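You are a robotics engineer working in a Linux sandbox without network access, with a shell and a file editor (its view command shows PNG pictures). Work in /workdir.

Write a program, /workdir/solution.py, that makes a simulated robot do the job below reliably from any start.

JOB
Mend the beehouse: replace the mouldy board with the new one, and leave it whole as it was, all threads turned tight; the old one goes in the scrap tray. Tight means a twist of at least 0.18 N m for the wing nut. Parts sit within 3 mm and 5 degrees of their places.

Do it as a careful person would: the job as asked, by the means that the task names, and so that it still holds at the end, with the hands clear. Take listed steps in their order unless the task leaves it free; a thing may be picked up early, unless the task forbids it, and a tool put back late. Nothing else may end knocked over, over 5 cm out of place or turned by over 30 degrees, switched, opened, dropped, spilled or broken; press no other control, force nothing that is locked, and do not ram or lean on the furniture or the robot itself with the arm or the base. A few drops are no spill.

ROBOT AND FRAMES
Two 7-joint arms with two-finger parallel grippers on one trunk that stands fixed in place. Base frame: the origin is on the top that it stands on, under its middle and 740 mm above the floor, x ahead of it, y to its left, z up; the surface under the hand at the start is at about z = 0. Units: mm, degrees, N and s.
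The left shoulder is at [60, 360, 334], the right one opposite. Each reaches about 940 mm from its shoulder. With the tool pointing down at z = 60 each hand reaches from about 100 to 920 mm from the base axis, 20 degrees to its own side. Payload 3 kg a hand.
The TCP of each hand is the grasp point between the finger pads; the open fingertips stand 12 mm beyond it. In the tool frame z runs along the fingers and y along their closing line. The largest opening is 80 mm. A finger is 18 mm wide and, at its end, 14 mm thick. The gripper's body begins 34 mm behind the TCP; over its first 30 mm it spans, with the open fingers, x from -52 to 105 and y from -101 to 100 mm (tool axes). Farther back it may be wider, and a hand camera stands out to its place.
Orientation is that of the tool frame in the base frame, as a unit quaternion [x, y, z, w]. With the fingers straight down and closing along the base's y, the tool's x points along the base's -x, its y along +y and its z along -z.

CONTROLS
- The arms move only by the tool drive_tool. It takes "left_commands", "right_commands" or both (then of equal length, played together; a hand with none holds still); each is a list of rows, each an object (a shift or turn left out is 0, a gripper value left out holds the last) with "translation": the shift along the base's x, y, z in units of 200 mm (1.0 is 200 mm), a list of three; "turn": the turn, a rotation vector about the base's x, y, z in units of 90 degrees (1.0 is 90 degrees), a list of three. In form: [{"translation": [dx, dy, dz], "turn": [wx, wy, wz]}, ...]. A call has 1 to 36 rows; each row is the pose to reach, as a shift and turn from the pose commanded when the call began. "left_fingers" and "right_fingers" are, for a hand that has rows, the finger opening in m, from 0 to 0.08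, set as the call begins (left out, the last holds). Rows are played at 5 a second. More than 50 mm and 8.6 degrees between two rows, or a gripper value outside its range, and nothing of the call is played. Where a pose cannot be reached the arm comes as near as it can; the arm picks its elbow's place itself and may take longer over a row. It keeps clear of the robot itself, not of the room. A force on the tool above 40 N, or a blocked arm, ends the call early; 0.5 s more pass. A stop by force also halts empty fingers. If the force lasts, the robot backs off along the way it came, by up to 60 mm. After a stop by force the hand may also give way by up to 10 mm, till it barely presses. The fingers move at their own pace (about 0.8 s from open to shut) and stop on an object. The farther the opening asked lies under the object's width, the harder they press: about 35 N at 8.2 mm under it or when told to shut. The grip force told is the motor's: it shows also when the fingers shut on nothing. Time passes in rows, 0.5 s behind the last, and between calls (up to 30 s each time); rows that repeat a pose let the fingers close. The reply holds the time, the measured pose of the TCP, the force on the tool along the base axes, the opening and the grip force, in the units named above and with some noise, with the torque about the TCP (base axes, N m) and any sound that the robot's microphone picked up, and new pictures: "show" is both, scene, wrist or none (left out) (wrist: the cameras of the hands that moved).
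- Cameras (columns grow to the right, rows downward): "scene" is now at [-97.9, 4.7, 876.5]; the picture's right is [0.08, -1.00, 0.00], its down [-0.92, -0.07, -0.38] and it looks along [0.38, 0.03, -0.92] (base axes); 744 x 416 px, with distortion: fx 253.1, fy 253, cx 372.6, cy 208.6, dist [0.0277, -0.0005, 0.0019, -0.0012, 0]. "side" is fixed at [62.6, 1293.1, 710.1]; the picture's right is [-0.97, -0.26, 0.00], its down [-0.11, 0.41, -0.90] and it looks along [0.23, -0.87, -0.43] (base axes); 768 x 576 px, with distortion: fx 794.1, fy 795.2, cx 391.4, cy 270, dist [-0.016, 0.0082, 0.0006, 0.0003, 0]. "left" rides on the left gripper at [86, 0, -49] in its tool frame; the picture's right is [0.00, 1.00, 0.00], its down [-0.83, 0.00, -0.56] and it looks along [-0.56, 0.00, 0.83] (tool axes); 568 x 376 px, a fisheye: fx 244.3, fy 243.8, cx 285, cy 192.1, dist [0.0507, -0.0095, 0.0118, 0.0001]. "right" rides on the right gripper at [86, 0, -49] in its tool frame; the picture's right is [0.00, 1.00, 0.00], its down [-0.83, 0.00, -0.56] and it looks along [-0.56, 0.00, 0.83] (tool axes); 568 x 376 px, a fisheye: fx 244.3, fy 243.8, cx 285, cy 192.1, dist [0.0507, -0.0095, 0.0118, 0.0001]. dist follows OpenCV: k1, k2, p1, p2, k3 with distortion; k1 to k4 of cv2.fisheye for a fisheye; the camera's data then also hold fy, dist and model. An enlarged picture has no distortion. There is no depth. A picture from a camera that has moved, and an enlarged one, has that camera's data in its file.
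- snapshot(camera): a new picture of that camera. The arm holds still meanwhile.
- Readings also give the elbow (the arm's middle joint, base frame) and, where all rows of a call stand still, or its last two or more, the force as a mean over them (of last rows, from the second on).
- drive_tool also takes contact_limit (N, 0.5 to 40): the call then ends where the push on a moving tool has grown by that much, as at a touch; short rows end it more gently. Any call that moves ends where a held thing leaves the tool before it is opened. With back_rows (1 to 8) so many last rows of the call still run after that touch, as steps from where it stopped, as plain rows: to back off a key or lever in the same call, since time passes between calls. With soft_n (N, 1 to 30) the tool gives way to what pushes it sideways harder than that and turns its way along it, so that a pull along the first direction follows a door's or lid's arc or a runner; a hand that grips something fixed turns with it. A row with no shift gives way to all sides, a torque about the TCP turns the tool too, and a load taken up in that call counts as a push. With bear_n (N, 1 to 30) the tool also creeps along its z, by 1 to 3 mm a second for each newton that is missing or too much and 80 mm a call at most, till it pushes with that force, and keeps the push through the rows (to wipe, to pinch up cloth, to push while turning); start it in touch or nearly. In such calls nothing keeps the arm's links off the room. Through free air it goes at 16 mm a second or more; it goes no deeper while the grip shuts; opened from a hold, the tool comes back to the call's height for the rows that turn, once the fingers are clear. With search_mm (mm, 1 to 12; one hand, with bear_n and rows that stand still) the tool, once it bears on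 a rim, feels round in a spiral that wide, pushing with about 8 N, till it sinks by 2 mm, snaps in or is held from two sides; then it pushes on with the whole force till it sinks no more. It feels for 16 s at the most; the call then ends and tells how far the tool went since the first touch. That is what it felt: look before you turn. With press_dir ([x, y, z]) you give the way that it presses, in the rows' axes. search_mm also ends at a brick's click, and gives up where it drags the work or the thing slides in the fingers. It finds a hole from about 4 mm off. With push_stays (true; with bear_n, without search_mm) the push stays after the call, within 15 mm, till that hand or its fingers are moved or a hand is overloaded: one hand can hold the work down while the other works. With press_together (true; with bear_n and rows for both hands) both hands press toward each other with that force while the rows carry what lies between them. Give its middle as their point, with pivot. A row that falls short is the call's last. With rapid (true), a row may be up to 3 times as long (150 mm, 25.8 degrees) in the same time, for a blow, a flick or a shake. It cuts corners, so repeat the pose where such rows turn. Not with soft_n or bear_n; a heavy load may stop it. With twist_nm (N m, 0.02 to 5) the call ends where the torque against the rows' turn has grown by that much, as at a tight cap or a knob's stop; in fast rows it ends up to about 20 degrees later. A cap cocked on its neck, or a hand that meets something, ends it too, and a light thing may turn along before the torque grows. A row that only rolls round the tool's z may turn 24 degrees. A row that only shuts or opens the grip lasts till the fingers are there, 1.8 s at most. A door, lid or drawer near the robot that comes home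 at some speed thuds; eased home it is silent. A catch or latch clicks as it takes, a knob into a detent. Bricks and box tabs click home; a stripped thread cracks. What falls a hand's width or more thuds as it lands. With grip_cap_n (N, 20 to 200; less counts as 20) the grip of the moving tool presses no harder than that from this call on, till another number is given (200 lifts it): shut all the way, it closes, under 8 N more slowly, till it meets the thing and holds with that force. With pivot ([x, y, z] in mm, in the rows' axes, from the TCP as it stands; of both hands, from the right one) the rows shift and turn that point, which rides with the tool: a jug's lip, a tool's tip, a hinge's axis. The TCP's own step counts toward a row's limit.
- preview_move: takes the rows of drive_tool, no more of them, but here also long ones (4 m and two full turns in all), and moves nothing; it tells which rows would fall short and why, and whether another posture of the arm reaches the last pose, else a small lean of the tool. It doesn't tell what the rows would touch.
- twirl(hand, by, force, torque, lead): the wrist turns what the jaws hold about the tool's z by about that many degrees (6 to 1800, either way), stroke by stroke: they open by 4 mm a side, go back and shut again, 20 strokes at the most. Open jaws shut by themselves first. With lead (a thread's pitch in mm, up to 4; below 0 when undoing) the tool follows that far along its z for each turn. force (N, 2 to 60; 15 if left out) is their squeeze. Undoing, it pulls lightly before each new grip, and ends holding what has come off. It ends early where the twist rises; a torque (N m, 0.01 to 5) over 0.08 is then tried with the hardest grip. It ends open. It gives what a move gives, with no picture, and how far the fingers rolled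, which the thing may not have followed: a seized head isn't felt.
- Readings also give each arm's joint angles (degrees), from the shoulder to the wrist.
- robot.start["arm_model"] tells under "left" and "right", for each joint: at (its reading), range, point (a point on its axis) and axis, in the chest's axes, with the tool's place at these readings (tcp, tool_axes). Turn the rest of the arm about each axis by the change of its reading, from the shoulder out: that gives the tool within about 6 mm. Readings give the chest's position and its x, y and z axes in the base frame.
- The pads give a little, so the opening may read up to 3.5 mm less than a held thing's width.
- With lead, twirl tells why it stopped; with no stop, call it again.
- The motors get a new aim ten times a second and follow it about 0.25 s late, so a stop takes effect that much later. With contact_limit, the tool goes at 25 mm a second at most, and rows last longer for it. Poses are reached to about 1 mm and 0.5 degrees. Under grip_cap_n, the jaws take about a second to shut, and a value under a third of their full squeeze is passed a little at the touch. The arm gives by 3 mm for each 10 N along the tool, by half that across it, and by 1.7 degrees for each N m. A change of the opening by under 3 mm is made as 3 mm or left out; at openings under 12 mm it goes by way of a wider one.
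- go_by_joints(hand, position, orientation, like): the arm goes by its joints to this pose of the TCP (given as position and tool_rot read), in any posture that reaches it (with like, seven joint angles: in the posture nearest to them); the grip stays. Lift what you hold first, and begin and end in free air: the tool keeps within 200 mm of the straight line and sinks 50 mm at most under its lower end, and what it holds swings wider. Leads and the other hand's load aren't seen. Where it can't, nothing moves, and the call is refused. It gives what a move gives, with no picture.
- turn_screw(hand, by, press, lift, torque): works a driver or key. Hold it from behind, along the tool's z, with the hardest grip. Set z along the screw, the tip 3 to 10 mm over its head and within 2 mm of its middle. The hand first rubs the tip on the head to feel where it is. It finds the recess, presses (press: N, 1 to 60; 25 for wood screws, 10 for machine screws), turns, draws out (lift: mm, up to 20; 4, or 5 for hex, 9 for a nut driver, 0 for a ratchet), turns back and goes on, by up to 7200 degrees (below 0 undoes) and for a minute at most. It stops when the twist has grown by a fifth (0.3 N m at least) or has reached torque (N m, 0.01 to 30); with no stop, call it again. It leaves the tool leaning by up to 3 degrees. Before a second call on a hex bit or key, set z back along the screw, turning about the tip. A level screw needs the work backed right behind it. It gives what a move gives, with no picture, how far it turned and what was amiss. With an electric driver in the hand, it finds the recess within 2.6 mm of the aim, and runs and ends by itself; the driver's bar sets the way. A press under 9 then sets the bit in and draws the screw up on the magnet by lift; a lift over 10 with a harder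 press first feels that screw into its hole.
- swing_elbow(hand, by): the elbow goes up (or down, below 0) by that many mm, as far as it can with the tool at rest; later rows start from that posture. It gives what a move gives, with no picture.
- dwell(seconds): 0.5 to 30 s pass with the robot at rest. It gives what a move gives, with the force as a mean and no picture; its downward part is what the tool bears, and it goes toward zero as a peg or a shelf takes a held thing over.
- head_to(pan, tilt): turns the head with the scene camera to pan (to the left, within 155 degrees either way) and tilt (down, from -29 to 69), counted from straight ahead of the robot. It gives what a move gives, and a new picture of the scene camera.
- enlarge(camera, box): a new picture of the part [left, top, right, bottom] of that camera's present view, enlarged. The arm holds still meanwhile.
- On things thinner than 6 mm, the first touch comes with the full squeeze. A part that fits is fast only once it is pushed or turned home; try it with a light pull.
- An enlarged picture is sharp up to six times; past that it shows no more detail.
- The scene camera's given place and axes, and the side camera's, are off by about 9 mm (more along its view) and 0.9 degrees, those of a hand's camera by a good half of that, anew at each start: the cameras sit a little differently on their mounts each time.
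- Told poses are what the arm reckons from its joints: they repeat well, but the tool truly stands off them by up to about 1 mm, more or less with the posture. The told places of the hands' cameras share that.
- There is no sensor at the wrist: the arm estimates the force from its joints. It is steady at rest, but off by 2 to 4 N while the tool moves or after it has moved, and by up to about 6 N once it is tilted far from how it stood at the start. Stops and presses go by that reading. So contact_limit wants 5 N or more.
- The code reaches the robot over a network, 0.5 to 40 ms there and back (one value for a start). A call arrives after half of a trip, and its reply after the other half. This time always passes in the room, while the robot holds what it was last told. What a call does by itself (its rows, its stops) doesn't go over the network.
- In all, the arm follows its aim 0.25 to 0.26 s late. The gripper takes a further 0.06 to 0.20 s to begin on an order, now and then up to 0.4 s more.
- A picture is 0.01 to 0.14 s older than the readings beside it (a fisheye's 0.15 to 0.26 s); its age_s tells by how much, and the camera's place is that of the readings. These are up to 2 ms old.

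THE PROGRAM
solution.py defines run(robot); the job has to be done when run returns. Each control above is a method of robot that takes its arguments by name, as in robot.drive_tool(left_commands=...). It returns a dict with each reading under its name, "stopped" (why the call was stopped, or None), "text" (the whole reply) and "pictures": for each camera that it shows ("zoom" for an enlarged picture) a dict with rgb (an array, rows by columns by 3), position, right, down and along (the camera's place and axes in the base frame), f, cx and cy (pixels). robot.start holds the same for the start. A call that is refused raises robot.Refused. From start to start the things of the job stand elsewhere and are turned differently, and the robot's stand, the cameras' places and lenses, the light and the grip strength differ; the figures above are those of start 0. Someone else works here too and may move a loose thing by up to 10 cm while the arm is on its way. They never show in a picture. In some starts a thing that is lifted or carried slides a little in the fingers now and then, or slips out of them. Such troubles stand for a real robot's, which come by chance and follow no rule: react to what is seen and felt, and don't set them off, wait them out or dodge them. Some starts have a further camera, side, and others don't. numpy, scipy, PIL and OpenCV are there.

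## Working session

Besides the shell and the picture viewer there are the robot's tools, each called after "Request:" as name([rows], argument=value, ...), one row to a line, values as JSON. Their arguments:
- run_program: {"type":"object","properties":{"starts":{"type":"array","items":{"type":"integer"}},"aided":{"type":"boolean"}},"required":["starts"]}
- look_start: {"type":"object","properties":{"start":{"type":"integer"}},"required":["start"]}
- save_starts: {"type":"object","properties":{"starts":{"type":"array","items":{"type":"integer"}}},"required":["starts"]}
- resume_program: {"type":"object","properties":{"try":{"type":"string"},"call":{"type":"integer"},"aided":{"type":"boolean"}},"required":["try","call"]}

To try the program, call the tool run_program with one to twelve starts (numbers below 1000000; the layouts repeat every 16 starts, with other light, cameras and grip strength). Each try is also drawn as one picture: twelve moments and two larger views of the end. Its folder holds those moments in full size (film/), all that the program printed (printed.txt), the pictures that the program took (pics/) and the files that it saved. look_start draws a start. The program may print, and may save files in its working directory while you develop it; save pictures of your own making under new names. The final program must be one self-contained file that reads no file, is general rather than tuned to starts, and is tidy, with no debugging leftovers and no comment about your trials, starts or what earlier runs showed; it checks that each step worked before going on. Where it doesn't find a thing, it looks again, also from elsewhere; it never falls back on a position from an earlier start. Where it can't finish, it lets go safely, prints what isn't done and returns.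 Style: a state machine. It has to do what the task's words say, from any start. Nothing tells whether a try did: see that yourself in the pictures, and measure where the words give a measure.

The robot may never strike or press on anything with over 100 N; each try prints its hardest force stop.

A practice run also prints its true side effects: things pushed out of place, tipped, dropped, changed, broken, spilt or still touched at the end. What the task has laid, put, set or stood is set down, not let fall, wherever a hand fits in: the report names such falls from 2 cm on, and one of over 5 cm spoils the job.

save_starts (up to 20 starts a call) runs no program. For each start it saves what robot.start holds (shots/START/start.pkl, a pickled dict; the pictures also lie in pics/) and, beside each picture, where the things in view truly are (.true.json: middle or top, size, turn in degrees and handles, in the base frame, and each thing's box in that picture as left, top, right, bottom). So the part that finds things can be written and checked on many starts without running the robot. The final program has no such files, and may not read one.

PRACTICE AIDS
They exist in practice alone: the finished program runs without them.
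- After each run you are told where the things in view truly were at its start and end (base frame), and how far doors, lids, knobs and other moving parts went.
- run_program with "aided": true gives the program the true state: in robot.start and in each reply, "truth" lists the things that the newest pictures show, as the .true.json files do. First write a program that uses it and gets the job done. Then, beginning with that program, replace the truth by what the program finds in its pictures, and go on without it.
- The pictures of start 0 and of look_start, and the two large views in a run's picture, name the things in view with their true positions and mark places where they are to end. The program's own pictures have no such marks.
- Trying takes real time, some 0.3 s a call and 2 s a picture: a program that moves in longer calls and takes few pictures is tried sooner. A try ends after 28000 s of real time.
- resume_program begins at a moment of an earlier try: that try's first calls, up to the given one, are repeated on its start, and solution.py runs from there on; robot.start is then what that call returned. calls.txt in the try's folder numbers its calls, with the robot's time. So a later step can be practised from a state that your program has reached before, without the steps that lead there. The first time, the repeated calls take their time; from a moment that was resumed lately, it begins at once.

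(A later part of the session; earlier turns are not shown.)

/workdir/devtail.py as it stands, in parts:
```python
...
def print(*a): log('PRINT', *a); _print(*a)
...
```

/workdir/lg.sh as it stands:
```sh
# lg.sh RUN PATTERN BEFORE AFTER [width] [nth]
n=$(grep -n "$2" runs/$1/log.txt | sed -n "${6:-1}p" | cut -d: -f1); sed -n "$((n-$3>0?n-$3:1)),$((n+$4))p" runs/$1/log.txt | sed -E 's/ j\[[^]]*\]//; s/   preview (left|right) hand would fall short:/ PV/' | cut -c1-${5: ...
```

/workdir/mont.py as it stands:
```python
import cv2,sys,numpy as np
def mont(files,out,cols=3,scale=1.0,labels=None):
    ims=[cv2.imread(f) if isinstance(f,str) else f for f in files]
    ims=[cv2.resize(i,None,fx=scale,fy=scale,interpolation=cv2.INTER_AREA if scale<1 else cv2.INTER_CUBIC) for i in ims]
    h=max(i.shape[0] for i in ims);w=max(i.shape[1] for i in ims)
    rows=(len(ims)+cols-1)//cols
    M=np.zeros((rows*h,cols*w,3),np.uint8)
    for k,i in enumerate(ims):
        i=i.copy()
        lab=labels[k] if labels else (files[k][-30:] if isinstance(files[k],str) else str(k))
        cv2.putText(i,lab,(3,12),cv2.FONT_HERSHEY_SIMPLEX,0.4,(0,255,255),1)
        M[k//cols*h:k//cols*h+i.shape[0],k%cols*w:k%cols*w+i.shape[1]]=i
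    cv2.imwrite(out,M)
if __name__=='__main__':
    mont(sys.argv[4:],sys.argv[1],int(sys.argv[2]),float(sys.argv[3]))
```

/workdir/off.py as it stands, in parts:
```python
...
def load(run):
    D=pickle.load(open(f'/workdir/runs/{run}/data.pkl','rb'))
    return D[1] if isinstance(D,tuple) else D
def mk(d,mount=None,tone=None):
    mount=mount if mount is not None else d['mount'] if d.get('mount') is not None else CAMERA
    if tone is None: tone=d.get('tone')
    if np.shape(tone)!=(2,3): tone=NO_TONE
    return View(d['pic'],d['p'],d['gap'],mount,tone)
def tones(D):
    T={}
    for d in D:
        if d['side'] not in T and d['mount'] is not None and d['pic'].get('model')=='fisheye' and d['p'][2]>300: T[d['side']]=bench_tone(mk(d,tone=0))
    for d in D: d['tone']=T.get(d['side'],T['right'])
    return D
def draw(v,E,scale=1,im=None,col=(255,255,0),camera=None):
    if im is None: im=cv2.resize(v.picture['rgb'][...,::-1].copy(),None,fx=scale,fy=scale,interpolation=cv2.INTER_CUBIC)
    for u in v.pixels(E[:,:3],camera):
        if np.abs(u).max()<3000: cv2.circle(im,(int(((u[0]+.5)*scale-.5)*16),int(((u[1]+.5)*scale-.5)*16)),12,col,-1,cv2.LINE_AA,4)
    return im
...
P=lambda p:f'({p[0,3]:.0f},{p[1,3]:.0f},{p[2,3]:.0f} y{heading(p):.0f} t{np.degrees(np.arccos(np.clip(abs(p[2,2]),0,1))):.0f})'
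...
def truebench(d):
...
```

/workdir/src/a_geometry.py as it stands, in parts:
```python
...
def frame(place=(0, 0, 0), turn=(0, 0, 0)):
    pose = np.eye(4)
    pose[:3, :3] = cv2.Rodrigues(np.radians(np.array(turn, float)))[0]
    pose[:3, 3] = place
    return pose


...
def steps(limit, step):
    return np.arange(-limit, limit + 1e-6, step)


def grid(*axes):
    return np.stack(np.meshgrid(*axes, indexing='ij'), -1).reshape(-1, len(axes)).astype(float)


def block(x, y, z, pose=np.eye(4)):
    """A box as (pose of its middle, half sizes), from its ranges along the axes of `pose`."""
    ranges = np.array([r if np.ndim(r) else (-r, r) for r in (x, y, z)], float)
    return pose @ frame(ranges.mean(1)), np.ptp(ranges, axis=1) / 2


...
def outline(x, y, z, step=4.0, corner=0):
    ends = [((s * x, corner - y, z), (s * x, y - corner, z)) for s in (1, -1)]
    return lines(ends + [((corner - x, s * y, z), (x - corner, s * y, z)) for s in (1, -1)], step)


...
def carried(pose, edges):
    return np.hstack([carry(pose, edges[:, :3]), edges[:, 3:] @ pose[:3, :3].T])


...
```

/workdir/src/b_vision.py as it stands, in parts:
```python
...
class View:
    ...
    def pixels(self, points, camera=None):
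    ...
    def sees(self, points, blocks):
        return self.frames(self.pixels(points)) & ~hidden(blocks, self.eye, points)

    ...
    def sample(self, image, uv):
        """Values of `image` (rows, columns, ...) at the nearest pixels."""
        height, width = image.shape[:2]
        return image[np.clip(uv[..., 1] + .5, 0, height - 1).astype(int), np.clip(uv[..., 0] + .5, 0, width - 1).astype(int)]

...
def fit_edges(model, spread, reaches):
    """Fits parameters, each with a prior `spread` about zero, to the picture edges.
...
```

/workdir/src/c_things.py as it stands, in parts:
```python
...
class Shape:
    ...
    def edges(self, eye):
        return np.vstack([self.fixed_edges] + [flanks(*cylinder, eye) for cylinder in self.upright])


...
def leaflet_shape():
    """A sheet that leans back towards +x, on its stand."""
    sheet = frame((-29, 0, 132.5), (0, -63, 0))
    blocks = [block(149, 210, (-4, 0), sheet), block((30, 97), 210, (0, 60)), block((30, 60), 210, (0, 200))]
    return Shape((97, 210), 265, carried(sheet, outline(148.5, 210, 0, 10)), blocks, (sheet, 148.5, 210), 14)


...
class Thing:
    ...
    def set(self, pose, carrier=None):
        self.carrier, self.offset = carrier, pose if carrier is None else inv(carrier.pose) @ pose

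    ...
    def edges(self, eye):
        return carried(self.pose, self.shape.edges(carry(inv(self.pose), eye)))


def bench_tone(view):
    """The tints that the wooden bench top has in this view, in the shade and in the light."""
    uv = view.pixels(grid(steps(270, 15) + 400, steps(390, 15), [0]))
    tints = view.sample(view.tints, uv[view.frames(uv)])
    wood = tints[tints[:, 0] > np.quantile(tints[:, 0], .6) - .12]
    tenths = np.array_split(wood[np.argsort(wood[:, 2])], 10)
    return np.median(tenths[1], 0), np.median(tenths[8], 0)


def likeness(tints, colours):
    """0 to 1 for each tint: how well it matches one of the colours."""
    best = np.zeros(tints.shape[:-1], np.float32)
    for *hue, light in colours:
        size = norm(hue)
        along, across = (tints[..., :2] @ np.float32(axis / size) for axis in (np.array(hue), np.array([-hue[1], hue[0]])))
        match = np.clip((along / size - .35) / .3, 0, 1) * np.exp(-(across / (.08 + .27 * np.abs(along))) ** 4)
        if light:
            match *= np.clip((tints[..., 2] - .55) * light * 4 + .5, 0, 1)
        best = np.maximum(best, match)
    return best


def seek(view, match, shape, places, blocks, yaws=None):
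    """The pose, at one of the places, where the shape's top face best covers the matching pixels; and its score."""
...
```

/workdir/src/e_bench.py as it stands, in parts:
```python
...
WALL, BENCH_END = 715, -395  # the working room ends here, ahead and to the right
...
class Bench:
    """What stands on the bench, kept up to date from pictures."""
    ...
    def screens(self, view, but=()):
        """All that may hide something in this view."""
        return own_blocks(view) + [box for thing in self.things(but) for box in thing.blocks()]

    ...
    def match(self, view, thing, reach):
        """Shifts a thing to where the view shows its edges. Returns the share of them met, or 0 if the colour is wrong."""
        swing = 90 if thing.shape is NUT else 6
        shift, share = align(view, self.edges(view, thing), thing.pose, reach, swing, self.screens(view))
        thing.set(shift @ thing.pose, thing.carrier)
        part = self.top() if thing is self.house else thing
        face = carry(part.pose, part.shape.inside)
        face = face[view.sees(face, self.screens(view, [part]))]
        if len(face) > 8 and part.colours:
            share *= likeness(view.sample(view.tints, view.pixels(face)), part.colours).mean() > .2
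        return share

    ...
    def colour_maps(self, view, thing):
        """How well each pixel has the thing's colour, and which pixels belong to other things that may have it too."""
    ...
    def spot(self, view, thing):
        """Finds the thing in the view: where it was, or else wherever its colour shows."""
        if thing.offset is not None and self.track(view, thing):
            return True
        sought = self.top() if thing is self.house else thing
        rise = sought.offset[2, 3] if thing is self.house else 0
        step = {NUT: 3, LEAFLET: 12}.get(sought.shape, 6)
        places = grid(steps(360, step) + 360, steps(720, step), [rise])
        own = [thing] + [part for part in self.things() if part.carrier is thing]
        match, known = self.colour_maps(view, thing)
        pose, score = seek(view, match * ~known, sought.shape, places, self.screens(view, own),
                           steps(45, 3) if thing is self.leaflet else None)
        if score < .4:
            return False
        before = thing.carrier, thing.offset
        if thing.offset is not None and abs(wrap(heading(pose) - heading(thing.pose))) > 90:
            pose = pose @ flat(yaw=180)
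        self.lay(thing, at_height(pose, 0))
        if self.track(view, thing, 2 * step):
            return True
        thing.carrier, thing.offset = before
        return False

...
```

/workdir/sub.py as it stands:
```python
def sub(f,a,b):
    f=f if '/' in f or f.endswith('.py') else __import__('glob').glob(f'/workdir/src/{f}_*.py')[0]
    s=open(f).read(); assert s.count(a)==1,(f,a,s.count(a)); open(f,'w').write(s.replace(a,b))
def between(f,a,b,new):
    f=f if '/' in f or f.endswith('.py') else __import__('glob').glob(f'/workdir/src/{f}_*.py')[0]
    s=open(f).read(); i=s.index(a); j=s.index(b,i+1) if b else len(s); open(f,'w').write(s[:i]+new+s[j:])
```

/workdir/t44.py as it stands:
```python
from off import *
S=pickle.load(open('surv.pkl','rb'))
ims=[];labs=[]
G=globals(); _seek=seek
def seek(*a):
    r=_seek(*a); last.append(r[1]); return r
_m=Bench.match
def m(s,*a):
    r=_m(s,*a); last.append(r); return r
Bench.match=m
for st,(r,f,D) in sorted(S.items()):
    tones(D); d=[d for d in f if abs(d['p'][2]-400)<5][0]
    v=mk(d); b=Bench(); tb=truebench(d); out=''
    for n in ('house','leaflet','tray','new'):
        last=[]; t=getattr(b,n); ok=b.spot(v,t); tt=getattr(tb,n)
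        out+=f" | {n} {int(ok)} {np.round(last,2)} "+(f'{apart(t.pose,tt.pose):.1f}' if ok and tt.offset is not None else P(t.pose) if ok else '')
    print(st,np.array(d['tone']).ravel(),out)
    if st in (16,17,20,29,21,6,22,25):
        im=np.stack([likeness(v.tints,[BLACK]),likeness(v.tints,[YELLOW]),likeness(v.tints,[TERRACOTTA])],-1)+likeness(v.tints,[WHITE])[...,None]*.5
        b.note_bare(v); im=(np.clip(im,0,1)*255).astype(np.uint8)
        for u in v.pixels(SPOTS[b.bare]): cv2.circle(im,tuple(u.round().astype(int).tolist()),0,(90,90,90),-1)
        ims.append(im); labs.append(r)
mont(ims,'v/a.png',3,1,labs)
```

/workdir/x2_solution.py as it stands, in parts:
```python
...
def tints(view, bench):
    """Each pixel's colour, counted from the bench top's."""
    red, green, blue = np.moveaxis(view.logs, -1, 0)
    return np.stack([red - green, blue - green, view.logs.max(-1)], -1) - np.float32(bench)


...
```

View /workdir/v/a.png

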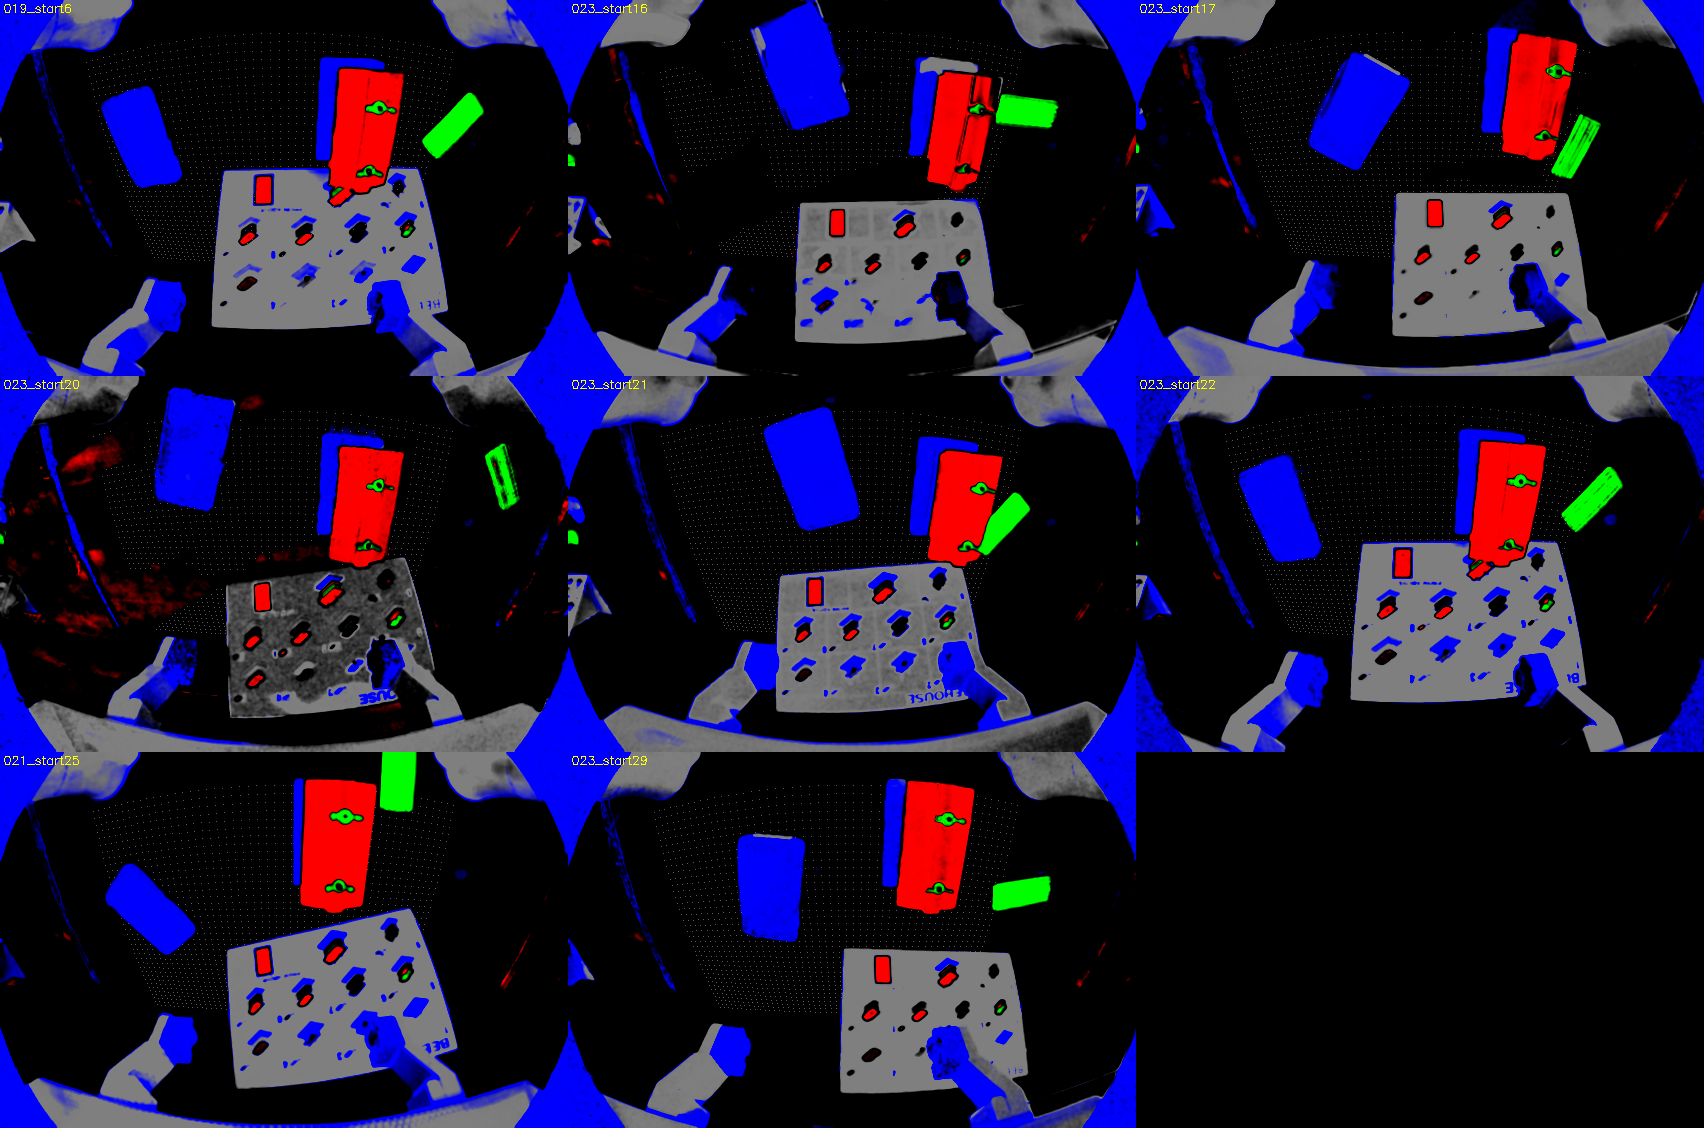

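```bash
cd /workdir; cat > e.py <<'E'
from sub import *
sub('c','''    tenths = np.array_split(wood[np.argsort(wood[:, 2])], 10)
    return np.median(tenths[1], 0), np.median(tenths[8], 0)
''','''    lit = wood[:, 2] > np.quantile(wood[:, 2], (.1, .9)).mean()
    return np.median(wood[~lit], 0), np.median(wood[lit], 0)
''')
sub('c','(tints[..., 2] - .55) * light','(tints[..., 2] - .5) * light')
E
python e.py
cat > t45.py <<'E'
from off import *
S=pickle.load(open('surv.pkl','rb'))
ims=[];labs=[]
for st,n in ((16,'tray'),(6,'tray'),(21,'tray'),(6,'leaflet'),(26,'leaflet'),(22,'leaflet')):
    r,f,D=S[st]
    tones(D); d=[d for d in f if abs(d['p'][2]-400)<5][0]
    v=mk(d); b=Bench(); b.spot(v,b.house); t=getattr(b,n)
    print(st,np.ravel(d['tone']))
    if not b.spot(v,t):
        m,k=b.colour_maps(v,t); p,s=seek(v,m*~k,t.shape,grid(steps(360,12)+360,steps(720,12),[0]),b.screens(v,[t]),steps(45,3)); t.set(p); print(s,b.match(v,t,24))
    E=t.edges(v.eye); E=E[v.sees(E[:,:3],b.screens(v))]
    uv=v.pixels(E[:,:3]); lo=np.maximum(uv.min(0)-12,0).astype(int); hi=(uv.max(0)+12).astype(int)
    s=4 if n=='tray' else 2.4
    im=draw(v,E,s)[int(lo[1]*s):int(hi[1]*s),int(lo[0]*s):int(hi[0]*s)]
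    ims.append((255*(im/255)**.7).astype(np.uint8)); labs.append(f'{st}')
    print([ (q['name'],q.get('centre'),q['yaw'],q['size']) for q in d['truth'] if 'leaf' in q['name']],P(t.pose))
mont(ims,'v/a.png',3,1,labs)
E
python t45.py
```

```text
16 [ 0.31 -0.27 -0.96  0.44 -0.45  0.09]
[] (208,-87,0 y16 t0)
6 [ 0.26 -0.24 -0.97  0.27 -0.27 -0.65]
[('leaflet', [504.0, 89.0, 133.0], -89.0, [420.0, 193.0, 265.0])] (330,-284,0 y8 t0)
21 [ 0.26 -0.12 -0.83  0.26 -0.11 -0.49]
[('leaflet', [570.0, 48.0, 133.0], -84.0, [420.0, 193.0, 265.0])] (258,-72,0 y14 t0)
6 [ 0.26 -0.24 -0.97  0.27 -0.27 -0.65]
0.8399803930681105 0.5447154471544715
[('leaflet', [504.0, 89.0, 133.0], -89.0, [420.0, 193.0, 265.0])] (507,88,0 y1 t0)
26 [ 0.14 -0.15 -0.8   0.14 -0.15 -0.6 ]
0.4973398830193617 0.33070866141732286
[] (595,146,0 y-12 t0)
22 [ 0.24 -0.29 -1.05  0.23 -0.27 -0.71]
[('leaflet', [504.0, 89.0, 133.0], -89.0, [420.0, 193.0, 265.0])] (514,86,0 y3 t0)
```

View /workdir/v/a.png

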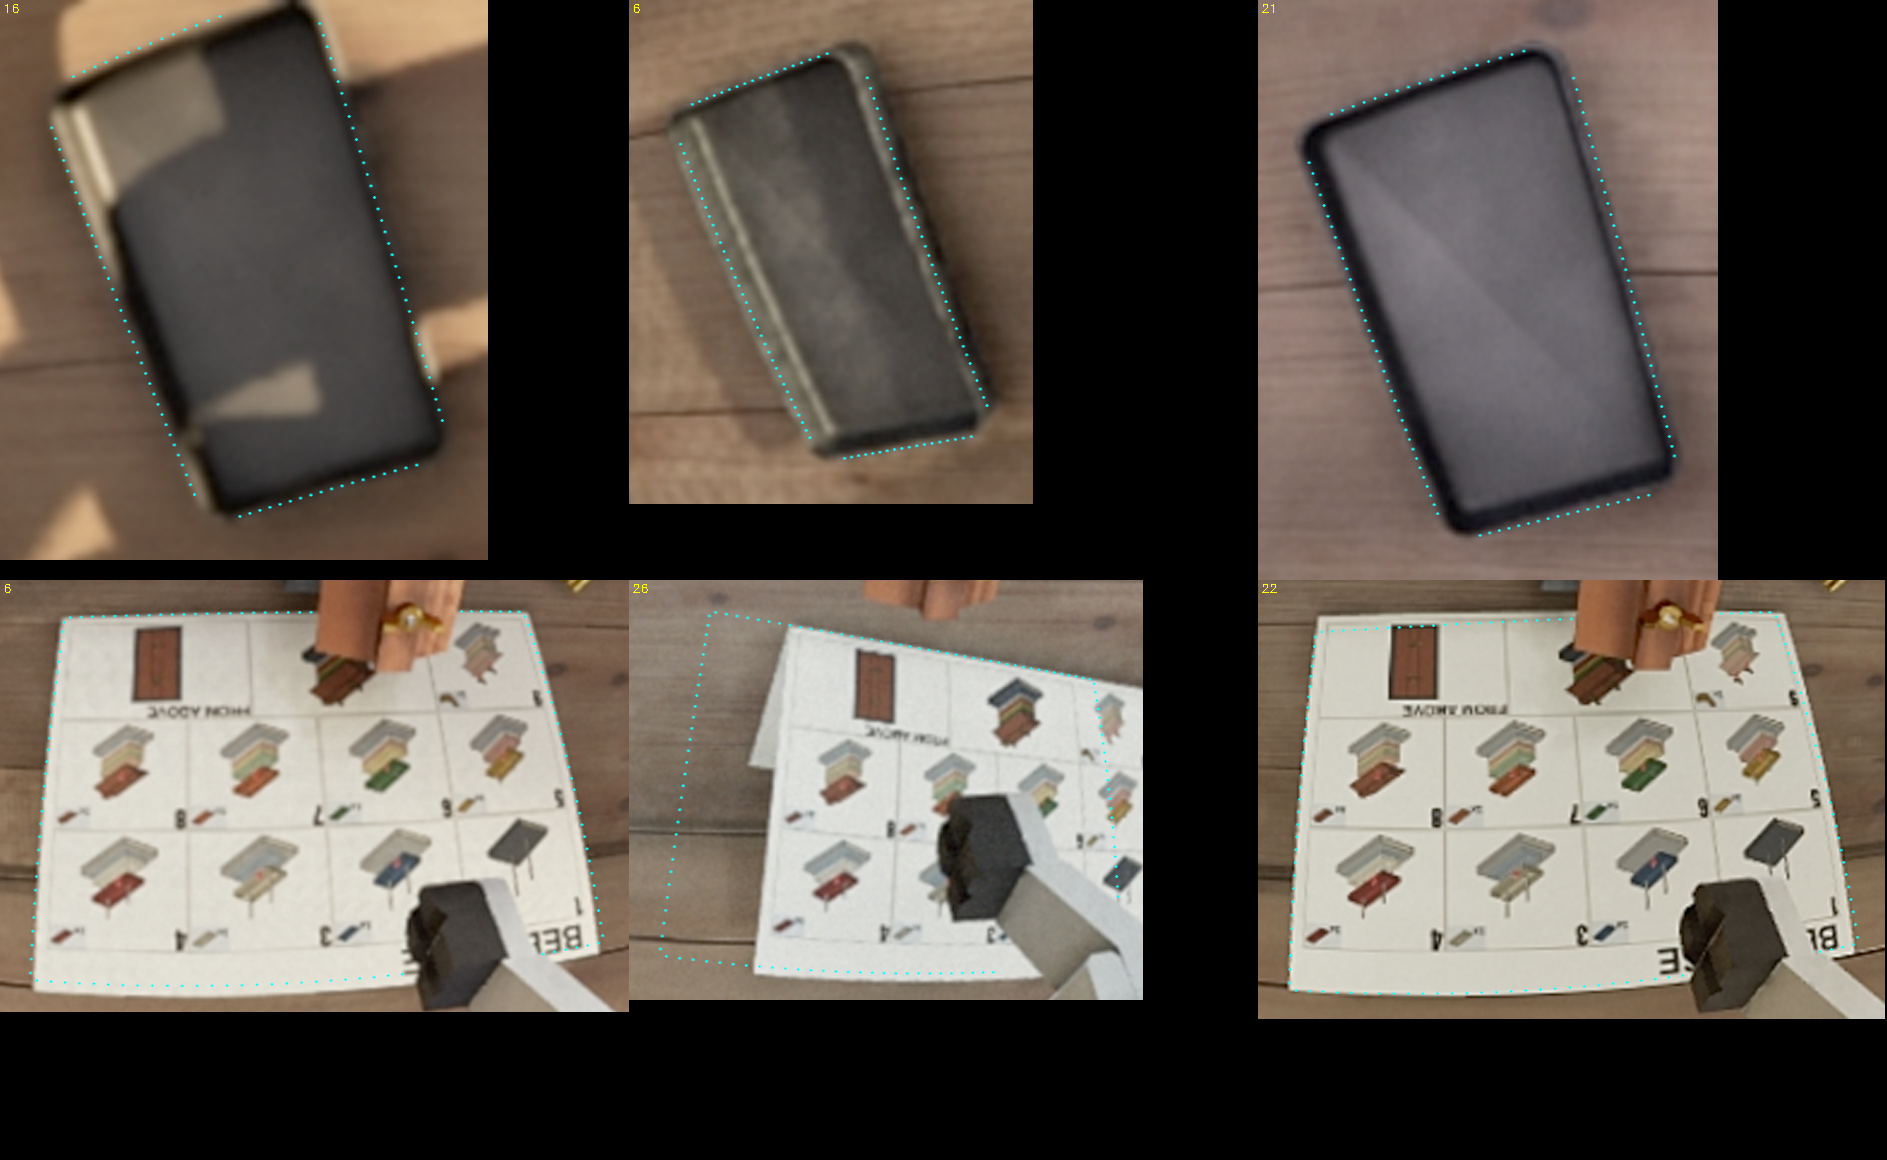

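```bash
cd /workdir; grep -h "track scrap tray" runs/02[1-3]*/log.txt | awk '{print $4,$5,$10,$11}' | sort | tr '\n' ';' | cut -c1-2500; echo
cat > t46.py <<'E'
from off import *
S=pickle.load(open('surv.pkl','rb'))
V=[]
for st,(r,f,D) in sorted(S.items()):
    tones(D)
    for d in f:
        tb=truebench(d)
        if tb.leaflet.offset is None: continue
        v=mk(d); E=tb.leaflet.edges(v.eye); s=v.sees(E[:,:3],tb.screens(v)); 
        if s.sum()>30: V.append((v,tb.leaflet.pose,s))
print(len(V))
base=outline(1,1,0,.1); 
def edges(x):
    sheet=frame((-29+x[0],0,132.5+x[1]),(0,-63+x[2],0)); E=outline(148.5,210,0,10).copy(); E[:,0]*=1+x[3]/148.5; E[:,1]*=1+x[4]/210
    return carried(sheet,E)
x,sh_=fit_edges(lambda x:[(v,v.camera,carried(p,edges(x)[s])) for v,p,s in V],(10,10,5,10,10),(8,6,4,3,2))
print(x,sh_)
E
python t46.py
```

```text
False 0.00,0.00 err[114.5 -214.9;False 0.17,0.36 err[114.5 -214.9;False 0.19 err[158.0 -594.0;False 0.19,0.35 err[158.0 -594.0;False 0.20 err[158.0 -600.0;False 0.20 err[92.0 -258.0;False 0.22,0.40 err[11.6 -600.3;False 0.24 err[92.0 -258.0;False 0.26,0.37 err[114.5 -214.9;False 0.27,0.51 err[114.5 -214.9;False 0.29,0.36 err[-7.0 -595.0;False 0.29,0.41 err[10.5 -597.9;False 0.29,0.41 err[114.5 -214.9;False 0.31 err[-19.0 47.0;False 0.31,0.46 err[-10.3 -538.3;False 0.32,0.39 err[114.5 -214.9;False 0.33,0.33 err[-58.0 -522.0;False 0.33,0.58 err[19.5 -603.9;False 0.35 err[-1.0 -589.0;False 0.35,0.20 err[158.0 -600.0;False 0.35,0.36 err[-0.5 -559.0;False 0.36,0.37 err[-52.0 -528.0;False 0.36,0.39 err[92.0 -372.0;False 0.37,0.40 err[114.5 -214.9;False 0.37,0.45 err[-0.5 -559.0;False 0.38 err[-106.0 294.0;False 0.38,0.27 err[113.4 -349.3;False 0.38,0.35 err[-5.7 -548.5;False 0.38,0.40 err[114.5 -214.9;False 0.40,0.39 err[-5.7 -548.5;False 0.41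,0.35 err[-10.3 -538.3;False 0.42,0.43 err[-100.0 264.0;False 0.43 err[-106.0 288.0;False 0.43,0.46 err[-106.0 264.0;False 0.48 err[11.0 23.0;False 0.54,0.52 err[-1.0 -517.0;False 0.55,0.59 err[206.0 390.0;True 0.55 err[113.4 -349.3;True 0.56,0.49 err[-5.7 -548.5;True 0.57,0.49 err[-10.3 -538.3;True 0.60,0.59 err[114.5 -214.9;True 0.64 err[-0.7 -0.0;True 0.64,0.48 err[-0.5 -559.0;True 0.65 err[1.4 -0.1;True 0.65,0.63 err[10.5 -597.9;True 0.67 err[11.6 -600.3;True 0.67 err[19.5 -603.9;True 0.68 err[12.8 -599.5;True 0.72 err[1.2 1.3;True 0.74 err[-1.7 -2.6;True 0.75 err[1.0 0.1;True 0.79 err[-1.1 1.9;True 0.79 err[1.2 -0.4;True 0.79 err[2.1 0.8;True 0.80 err[1.8 0.7;True 0.81 err[-3.4 0.2;True 0.81 err[1.2 0.8;True 0.81 err[2.2 0.4;True 0.81 err[5.2 -0.1;True 0.81 err[5.3 14.1;True 0.82 err[3.5 -0.1;True 0.83 err[3.1 2.1;True 0.83 err[3.3 -0.2;True 0.84 err[-0.9 0.9;True 0.84 err[-2.4 2.4;True 0.85 err[0.5 -1.4;True 0.86 err[-1.0 -0.0;True 0.86 err[-1.9 0.8;True 0.86 err[1.0 -1.6;True 0.87 err[-1.7 -0.6;True 0.87 err[0.8 -0.5;True 0.87 err[1.8 0.0;True 0.88 err[1.0 2.6;True 0.89 err[-1.7 1.8;True 0.91 err[-1.5 1.2;True 0.92 err[-4.0 0.4;True 0.94 err[-2.1 1.2;True 0.94 err[0.2 1.1;True 0.95 err[-0.5 1.6;True 0.95 err[-4.3 0.0;True 0.99 err[-1.2 2.9;True 1.00 err[0.3 -0.7;

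13
[8.27 2.88 2.67 3.   1.33] 0.7857142857142857
```

```bash
cd /workdir; cat > e.py <<'E'
from sub import *
sub('c','frame((-29, 0, 132.5), (0, -63, 0))','frame((-21, 0, 135), (0, -60.3, 0))')
sub('c','block(149, 210, (-4, 0), sheet)','block(151, 211, (-4, 0), sheet)')
sub('c','carried(sheet, outline(148.5, 210, 0, 10)), blocks, (sheet, 148.5, 210), 14)','carried(sheet, outline(151, 211, 0, 10)), blocks, (sheet, 151, 211), 14)')
sub('e','places = grid(steps(360, step) + 360, steps(720, step), [rise])','places = grid(np.arange(0, WALL, step), np.arange(BENCH_END - 60, 720, step), [rise])')
E
python e.py; python t44.py | cut -c1-220; ./lg.sh 023_start21 DROP 2 70 170 1
```

```text
1 [ 0.23 -0.2  -0.74  0.23 -0.2  -0.53]  | house 1 [0.87] 1.4 | leaflet 1 [1.] (583,153,0 y-0 t0) | tray 1 [0.73] 0.9 | new 1 [0.71 0.77] 1.3
6 [ 0.26 -0.24 -0.97  0.27 -0.27 -0.65]  | house 1 [0.87] 1.0 | leaflet 1 [1.] 0.3 | tray 1 [0.63] (330,-283,0 y8 t0) | new 1 [0.73] 8.0
9 [ 0.23 -0.22 -1.09  0.22 -0.21 -0.85]  | house 1 [0.83] 1.9 | leaflet 1 [1.] 2.4 | tray 1 [0.91] (384,-302,0 y38 t0) | new 1 [0.79] 3.0
11 [ 0.26 -0.25 -0.86  0.26 -0.25 -0.65]  | house 1 [0.91] 0.4 | leaflet 1 [0.98] (596,207,0 y-4 t0) | tray 1 [0.91] 2.4 | new 1 [0.65] 8.2
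15 [ 0.27 -0.22 -0.93  0.26 -0.21 -0.69]  | house 1 [0.74] 2.0 | leaflet 1 [0.97] (569,179,0 y-11 t0) | tray 1 [0.97] (434,-148,0 y-14 t0) | new 1 [0.76 0.83] 3.2
16 [ 0.31 -0.27 -0.96  0.44 -0.45  0.09]  | house 1 [0.7] 1.5 | leaflet 1 [0.98] (598,98,0 y2 t0) | tray 1 [0.58] 2.6 | new 1 [0.87] 1.6
17 [ 0.24 -0.21 -0.95  0.3  -0.35 -0.1 ]  | house 1 [0.9] 2.0 | leaflet 1 [1.] (580,152,0 y-0 t0) | tray 1 [0.64] 0.3 | new 1 [0.66 0.75] 3.6
18 [ 0.27 -0.21 -0.85  0.26 -0.21 -0.65]  | house 1 [0.79] 1.2 | leaflet 1 [0.99] 2.6 | tray 1 [0.88] 2.0 | new 1 [0.95] 0.8
19 [ 0.27 -0.27 -0.85  0.27 -0.27 -0.68]  | house 1 [0.85] 1.7 | leaflet 1 [0.95] (602,221,0 y-1 t0) | tray 1 [0.74] 1.8 | new 1 [0.84 0.88] 2.0
20 [ 0.3  -0.25 -1.12  0.32 -0.35 -0.1 ]  | house 1 [0.84] 1.7 | leaflet 1 [1.] 1.8 | tray 1 [0.86] 1.4 | new 1 [0.88] 1.4
21 [ 0.26 -0.12 -0.83  0.26 -0.11 -0.49]  | house 1 [0.88] 2.2 | leaflet 1 [0.98] 2.7 | tray 1 [0.67] 1.5 | new 1 [0.83 0.86] 2.8
22 [ 0.24 -0.29 -1.05  0.23 -0.27 -0.71]  | house 1 [0.82] 0.8 | leaflet 1 [0.99] 0.2 | tray 1 [0.92] (329,-288,0 y9 t0) | new 1 [0.91 0.98] 0.3
23 [ 0.23 -0.19 -0.8   0.23 -0.19 -0.61]  | house 1 [0.78] 0.2 | leaflet 1 [0.99] 1.1 | tray 1 [0.83] (321,-214,0 y16 t0) | new 1 [0.68 0.71] 0.6
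24 [ 0.21 -0.22 -0.92  0.21 -0.21 -0.58]  | house 1 [0.89] 1.0 | leaflet 1 [1.] 0.5 | tray 1 [0.82] 3.5 | new 1 [0.9 0.9] 0.7
25 [ 0.24 -0.2  -0.64  0.24 -0.21 -0.41]  | house 1 [0.8] 0.3 | leaflet 1 [1.] 1.6 | tray 1 [0.76] (382,-299,0 y38 t0) | new 1 [0.72] 1.4
26 [ 0.14 -0.15 -0.8   0.14 -0.15 -0.6 ]  | house 1 [0.89] 1.7 | leaflet 0 [0.54]  | tray 1 [0.99] (333,-247,0 y-28 t0) | new 1 [0.81 0.85] 3.9
28 [ 0.24 -0.2  -0.9   0.24 -0.2  -0.72]  | house 1 [0.83] 1.5 | leaflet 1 [0.98] (581,155,0 y16 t0) | tray 1 [0.94] 4.3 | new 1 [0.93] 3.9
29 [ 0.24 -0.21 -0.97  0.23 -0.25 -0.4 ]  | house 1 [0.96] 0.7 | leaflet 1 [1.] (587,197,0 y-2 t0) | tray 1 [0.83] 3.5 | new 1 [0.95] 0.3
30 [ 0.21 -0.18 -1.01  0.19 -0.16 -0.78]  | house 1 [0.88] 1.6 | leaflet 1 [0.96] (547,167,0 y5 t0) | tray 1 [0.8] 1.9 | new 1 [0.89] 2.9
#143 292.3 r n9 [396.5 -93.7 250.7] -8 F[-0 -0 -1] T0.07 g23.5  
#144 293.0 r n1 [396.8 -92.4 250.8] -8 F[1 -1 -1] T0.07 g23.5  
DROP roof [393.6 -91.8 219.1 -7.5]
#145 294.8 r n3 [397.1 -92.5 250.6] -8 F[2 -0 0] T0.05 g79.7  heard: thud
#146 295.7 r n2 [397.0 -92.5 262.4] -8 F[0 -1 -0] T-0.02 g79.7  
#147 297.4 r n2 [397.1 -92.8 262.3] -8 F[0 0 -0] T-0.02 g0.0  
PRINT Mishap: dropped on purpose
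== recover at call 147
> clear right
> trace roof
> locate roof
#149 299.7 r n8 [432.7 -60.7 330.1] 39 F[-0 0 0] T-0.05 g80.1  
   look 23 #150
   patches [392.7 -87.1]
#152 302.4 r n9 [392.7 -87.0 150.3] -16 F[1 -1 0] T0.22 g80.1  
   look 24 #153
   look 25 #154
#156 306.4 r n15 [392.9 -87.3 150.0] 84 F[0 -0 -0] T0.12 g80.1  
   look 26 #157
   look 27 #158
#160 310.4 r n15 [392.7 -87.3 149.6] -176 F[0 -1 0] T0.13 g80.1  
   look 28 #161
   look 29 #162
   outline 3 [394.9 -88.3 31.9 170.5] tilt172 0.96
   outline 1 [398.7 -88.9 41.3 170.6] tilt172 0.92
   track roof True  [398.7 -88.9 41.3 170.6] err[0.8 -2.0 -13.6 -0.4] tilt8
   PIN roof True [398.7 -88.9 41.3 170.6] tilt172 err[0.8 -2.0 -13.6 -0.4] tilt8
> relay roof
== unstack at call 162
> view_house
#164 319.8 r n26 [273.0 113.6 210.1] -0 F[2 0 -1] T-0.02 g80.1  
   look 30 #165
   track beehouse True 0.91 [285.5 168.4 0.0 -0.1] err[0.5 -0.6 -70.0 -0.1] tilt0
   end 1.7
   examine board 6 False [[0.53, -0.4, 0.0]]
> seize right board 6 
#167 322.8 r n7 [272.3 168.6 161.7] -0 F[1 0 1] T0.11 g69.0  
   look 31 #168
   track beehouse True 0.82 [285.6 168.6 0.0 -0.3] err[0.6 -0.4 -70.0 -0.3] tilt0
#169 324.3 r n2 [273.2 168.3 137.8] -1 F[1 -0 1] T0.14 g69.0  
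#170 325.9 r n5 [273.4 168.8 116.0] -1 F[0 -1 0] T0.14 g69.0  
#171 327.5 r n2 [273.3 168.8 116.0] -1 F[0 -1 0] T0.13 g57.5  
#172 330.6 r n13 [273.0 168.5 196.9] -1 F[-0 0 -1] T-0.04 g57.5  
   look 32 #173
   fit [-0.8  0.   0.5] [-0.1  0.3  0.2] 0.98
   hold board 6 [-11.9   0.   13.5] err[-0.1 -0.6 0.4 -0.3] tilt0
> set_down right 
#175 337.4 r n25 [548.5 -284.9 58.0] 60 F[0 -1 0] T0.14 g57.1  
   look 33 #176
   fit [-0.8 -0.  -3.8] [ 0.   4.  -0.2] 0.97
   hold board 6 [-11.1  -0.   17.3] err[0.4 0.2 0.6 -0.2] tilt4
#177 340.5 r n10 [549.8 -285.4 17.1] 60 F[1 -1 1] T0.10 g57.1 row 10 (right changed by as much as was asked; the 
   lower 0.7
#178 342.4 r n6 [549.3 -285.5 61.9] 60 F[0 0 -0] T-0.02 g69.2  
   look 34 #179
   end 1.48
   track board 6 True 1.00 [556.0 -274.8 0.0 59.7] err[0.0 -0.8 0.0 -0.3] tilt0
== unstack at call 179
> view_house
#181 347.7 r n19 [272.2 113.6 210.1] -0 F[1 -1 1] T0.19 g80.1  
   look 35 #182
   track beehouse True 0.91 [285.9 168.5 0.0 -0.2] err[0.9 -0.5 -70.0 -0.2] tilt0
   end 1.36
   examine board 5 False [[-0.69, -0.34, -0.0]]
> seize right board 5 
#184 350.6 r n7 [274.0 168.8 145.5] -1 F[-0 -0 -1] T0.21 g69.0  
   look 36 #185
   track beehouse True 0.88 [285.7 168.6 0.0 -0.4] err[0.7 -0.4 -70.0 -0.4] tilt0
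#186 352.3 r n2 [272.8 168.7 122.2] -0 F[1 -2 -0] T0.07 g69.0  
#187 353.9 r n5 [272.4 169.0 99.5] -0 F[1 -1 1] T0.22 g69.0  
#188 355.5 r n2 [272.4 169.0 99.3] -0 F[1 -1 1] T0.23 g57.5  
#189 358.1 r n15 [272.5 168.9 173.3] -0 F[1 -1 -1] T0.11 g0.0 row 10 (right hand): the held thing left the tool; 
PRINT Mishap: the right hand was stopped in row 10 (right hand): the held thing left the tool; the commanded pose is now the measured one
```

```bash
cd /workdir; cat > e.py <<'E'
from sub import *
sub('e','''            share *= likeness(view.sample(view.tints, view.pixels(face)), part.colours).mean() > .2
''','''            colour = likeness(view.sample(view.tints, view.pixels(face)), part.colours).mean()
            share = (share + .15 * (colour > .92)) * (colour > .2)
''')
sub('e','Returns the share of them met, or 0 if the colour is wrong.','Returns how well they and its colour agree, 0 to about 1.')
E
python e.py; grep -n -v "^#\|look \|   end\|   fit" runs/023_start21/log.txt | sed -n '/held thing left/,$p' | cut -c1-150 | head -60
```

```text
257:PRINT Mishap: the right hand was stopped in row 10 (right hand): the held thing left the tool; the commanded pose is now the measured one
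258:== recover at call 189
259:> clear right
261:> trace board 5
264:   track beehouse True 0.83 [285.3 167.8 0.0 -0.5] err[0.3 -1.2 -70.0 -0.5] tilt0
266:== unstack at call 193
267:> seize right board 5 
270:   track beehouse True 0.72 [285.3 167.9 0.0 -0.5] err[0.3 -1.1 -70.0 -0.5] tilt0
277:   hold board 5 [-13.   -0.   13.5] err[0.5 -0.1 0.2 -0.6] tilt0
278:> set_down right 
282:   hold board 5 [-12.3  -0.   17.7] err[0.0 -0.4 0.1 -0.3] tilt4
284:   lower 0.7
288:   track board 5 True 0.98 [390.3 325.4 0.0 -164.7] err[0.3 0.4 0.0 0.3] tilt0
289:== unstack at call 207
290:> view_house
293:   track beehouse True 0.81 [285.4 168.1 0.0 -0.4] err[0.4 -0.9 -70.0 -0.4] tilt0
294:   examine board 4 True [[-0.09, -0.34, 0.0], [-0.2, -0.07, -0.0], [-0.24, 0.09, -0.0]]
295:== scrap at call 210
296:> seize right board 4 
299:   track beehouse True 0.77 [285.3 167.9 0.0 -0.4] err[0.3 -1.1 -70.0 -0.4] tilt0
306:   hold board 4 [-12.8  -0.   13.6] err[0.5 0.3 0.7 -0.5] tilt0
307:> set_down right  scrap tray
308:PRINT Mishap: there is no place for the board 4
309:== recover at call 218
310:> clear right
314:   hold board 4 [-12.8  -0.   13.6] err[0.2 0.3 0.6 -0.5] tilt0
315:> set_down right 
319:   hold board 4 [-12.9  -0.   13.5] err[-0.2 -0.4 0.8 -0.1] tilt0
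321:   lower 0.8
325:   track board 4 True 0.90 [434.8 -289.3 0.0 59.8] err[0.8 -0.3 0.0 -0.2] tilt0
326:== scrap at call 226
327:> seize right board 4 
331:   track board 4 True 0.91 [434.8 -289.5 0.0 59.8] err[0.8 -0.5 0.0 -0.2] tilt0
338:   hold board 4 [-13.3  -0.   13.6] err[-0.2 0.4 0.3 -0.0] tilt0
339:> set_down right  scrap tray
340:PRINT Mishap: there is no place for the board 4
341:== recover at call 235
342:> clear right
346:   hold board 4 [-13.3  -0.   13.7] err[-0.2 0.1 0.3 -0.0] tilt0
347:> set_down right 
351:   hold board 4 [-13.3  -0.   13.6] err[0.2 -0.1 0.2 -0.0] tilt0
353:   lower 0.5
357:   track board 4 True 0.93 [435.1 -289.9 0.0 60.0] err[0.1 0.1 0.0 -0.0] tilt0
358:== scrap at call 243
359:> seize right board 4 
363:   track board 4 True 0.94 [434.8 -289.9 0.0 60.0] err[-0.2 0.1 0.0 -0.0] tilt0
370:   hold board 4 [-13.   -0.   13.1] err[-0.3 -0.3 0.7 0.0] tilt0
371:> set_down right  scrap tray
372:PRINT Mishap: there is no place for the board 4
373:== recover at call 252
374:> clear right
378:   hold board 4 [-13.   -0.   13.2] err[0.1 0.1 0.0 0.0] tilt0
379:> set_down right 
383:   hold board 4 [-13.1  -0.   13.1] err[0.3 -0.1 0.0 0.3] tilt0
385:   lower 0.5
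389:   track board 4 True 0.91 [420.3 -320.2 0.0 44.8] err[0.3 -0.2 0.0 -0.2] tilt0
390:== scrap at call 260
391:> seize right board 4 
395:   track board 4 True 0.94 [420.2 -320.2 0.0 44.8] err[0.2 -0.2 0.0 -0.2] tilt0
402:   hold board 4 [-12.8  -0.   14. ] err[-0.3 0.4 0.5 -0.3] tilt0
```

```bash
cd /workdir; for s in 29 30; do echo ---- $s; grep -n -v "^#\|look \|   end\|   fit" runs/023_start$s/log.txt | tac | sed '/DROP/q' | tac | cut -c1-150 | head -40; done
```

```text
---- 29
150:DROP roof [305.4 42.8 209.1 22.5]
154:PRINT Mishap: dropped on purpose
155:== recover at call 120
156:> clear right
157:> trace roof
158:> locate roof
161:   patches [322.  -36.3]
171:   outline 3 [318.7 -33.2 32.2 173.9] tilt179 0.96
172:   outline 1 [319.2 -32.7 30.7 174.4] tilt179 0.95
173:   track roof True  [319.2 -32.7 30.7 174.4] err[0.3 0.5 0.7 0.4] tilt180
174:   PIN roof True [319.2 -32.7 30.7 174.4] tilt179 err[0.3 0.5 0.7 0.4] tilt180
175:> relay roof
176:== unstack at call 135
177:> view_house
180:   track beehouse True 0.86 [233.9 119.6 0.0 0.0] err[-1.1 0.6 -70.0 0.0] tilt0
182:   examine board 6 False [[0.53, -0.36, 0.0]]
183:> seize right board 6 
186:   track beehouse True 0.81 [234.1 119.7 0.0 0.1] err[-0.9 0.7 -70.0 0.1] tilt0
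193:   hold board 6 [-12.7  -0.2  12.6] err[-0.6 0.1 0.8 0.0] tilt0
194:> set_down right 
198:   hold board 6 [-12.6  -0.2  12.5] err[1.3 1.2 1.3 0.3] tilt1
200:   lower 1.2
204:   track board 6 True 0.97 [570.5 -319.9 0.0 45.2] err[1.5 0.1 0.0 0.2] tilt0
205:== unstack at call 152
206:> view_house
209:   track beehouse True 0.86 [234.0 119.6 0.0 0.0] err[-1.0 0.6 -70.0 0.0] tilt0
211:   examine board 5 False [[-0.68, -0.28, -0.0]]
212:> seize right board 5 
215:   track beehouse True 0.83 [234.3 119.6 0.0 0.1] err[-0.7 0.6 -70.0 0.1] tilt0
222:   hold board 5 [-12.2  -0.2  12.4] err[-0.6 -0.1 0.9 0.1] tilt0
223:> set_down right 
227:   hold board 5 [-12.1  -0.2  12.3] err[0.5 -0.4 1.0 -0.0] tilt0
229:   lower 0.4
233:   track board 5 True 0.98 [421.0 -320.4 0.0 44.8] err[1.0 -0.4 0.0 -0.2] tilt0
234:== unstack at call 169
235:> view_house
238:   track beehouse True 0.83 [234.5 119.5 0.0 -0.1] err[-0.5 0.5 -70.0 -0.1] tilt0
239:   examine board 4 True [[-0.1, -0.26, -0.0], [-0.2, -0.01, -0.0], [-0.24, 0.14, -0.0]]
240:== scrap at call 172
241:> seize right board 4 
---- 30
233:DROP board 6 [335.8 150.3 220.2 -3.2]
237:PRINT Mishap: dropped on purpose
238:== recover at call 179
239:> clear right
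240:> trace board 6
241:> locate board 6
244:   patches [340.6 149.4]
254:   outline 3 [340.0 149.1 22.3 -5.1] tilt5 0.90
256:   track board 6 True 0.58 [339.2 146.8 22.3 -5.1] err[0.2 -1.2 2.3 -0.1] tilt8
257:   PIN board 6 True [339.2 146.8 22.3 -5.1] tilt0 err[0.2 -1.2 2.3 -0.1] tilt8
258:> relay board 6
259:== unstack at call 194
260:> view_house
263:   track beehouse True 0.91 [285.1 219.1 0.0 -0.0] err[0.1 0.1 -70.0 -0.0] tilt0
265:   examine board 5 False [[-0.66, -0.38, 0.0]]
266:> seize right board 5 
269:   track beehouse True 0.88 [285.4 218.9 0.0 -0.1] err[0.4 -0.1 -70.0 -0.1] tilt0
276:   hold board 5 [-12.3  -0.2  13.2] err[-0.2 0.2 0.5 0.0] tilt0
277:> set_down right 
281:   hold board 5 [-12.4  -0.3  13.1] err[-0.0 0.2 0.4 -0.0] tilt0
283:   lower 0.5
287:   track board 5 True 1.00 [555.6 -154.7 0.0 75.0] err[0.6 0.3 0.0 -0.0] tilt0
288:== unstack at call 211
289:> view_house
292:   track beehouse True 0.88 [285.1 219.0 0.0 -0.0] err[0.1 -0.0 -70.0 -0.0] tilt0
293:   examine board 4 True [[-0.08, -0.32, 0.0], [-0.17, -0.1, -0.0], [-0.22, 0.07, -0.0]]
294:== scrap at call 214
295:> seize right board 4 
298:   track beehouse True 0.83 [285.3 218.8 0.0 -0.1] err[0.3 -0.2 -70.0 -0.1] tilt0
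305:   hold board 4 [-12.5  -0.2  13.5] err[-0.1 0.1 0.7 -0.1] tilt0
306:> set_down right  scrap tray
310:   hold board 4 [-12.5  -0.2  13.3] err[0.2 0.2 0.8 0.2] tilt8
311:   track scrap tray True 0.89 [228.3 -158.2 0.0 -14.9] err[-1.7 1.8 10.0 0.1] tiltNone
313:   lower 1.2
317:   track board 4 True 0.96 [232.5 -158.8 4.0 165.5] err[0.5 0.2 0.0 0.5] tilt0
318:> view_house
321:   track beehouse True 0.91 [285.1 219.6 0.0 -0.1] err[0.1 0.6 -70.0 -0.1] tilt0
323:   examine board 3 False [[0.74, -0.0, 0.0]]
324:== restack at call 231
325:> seize right new board 
```

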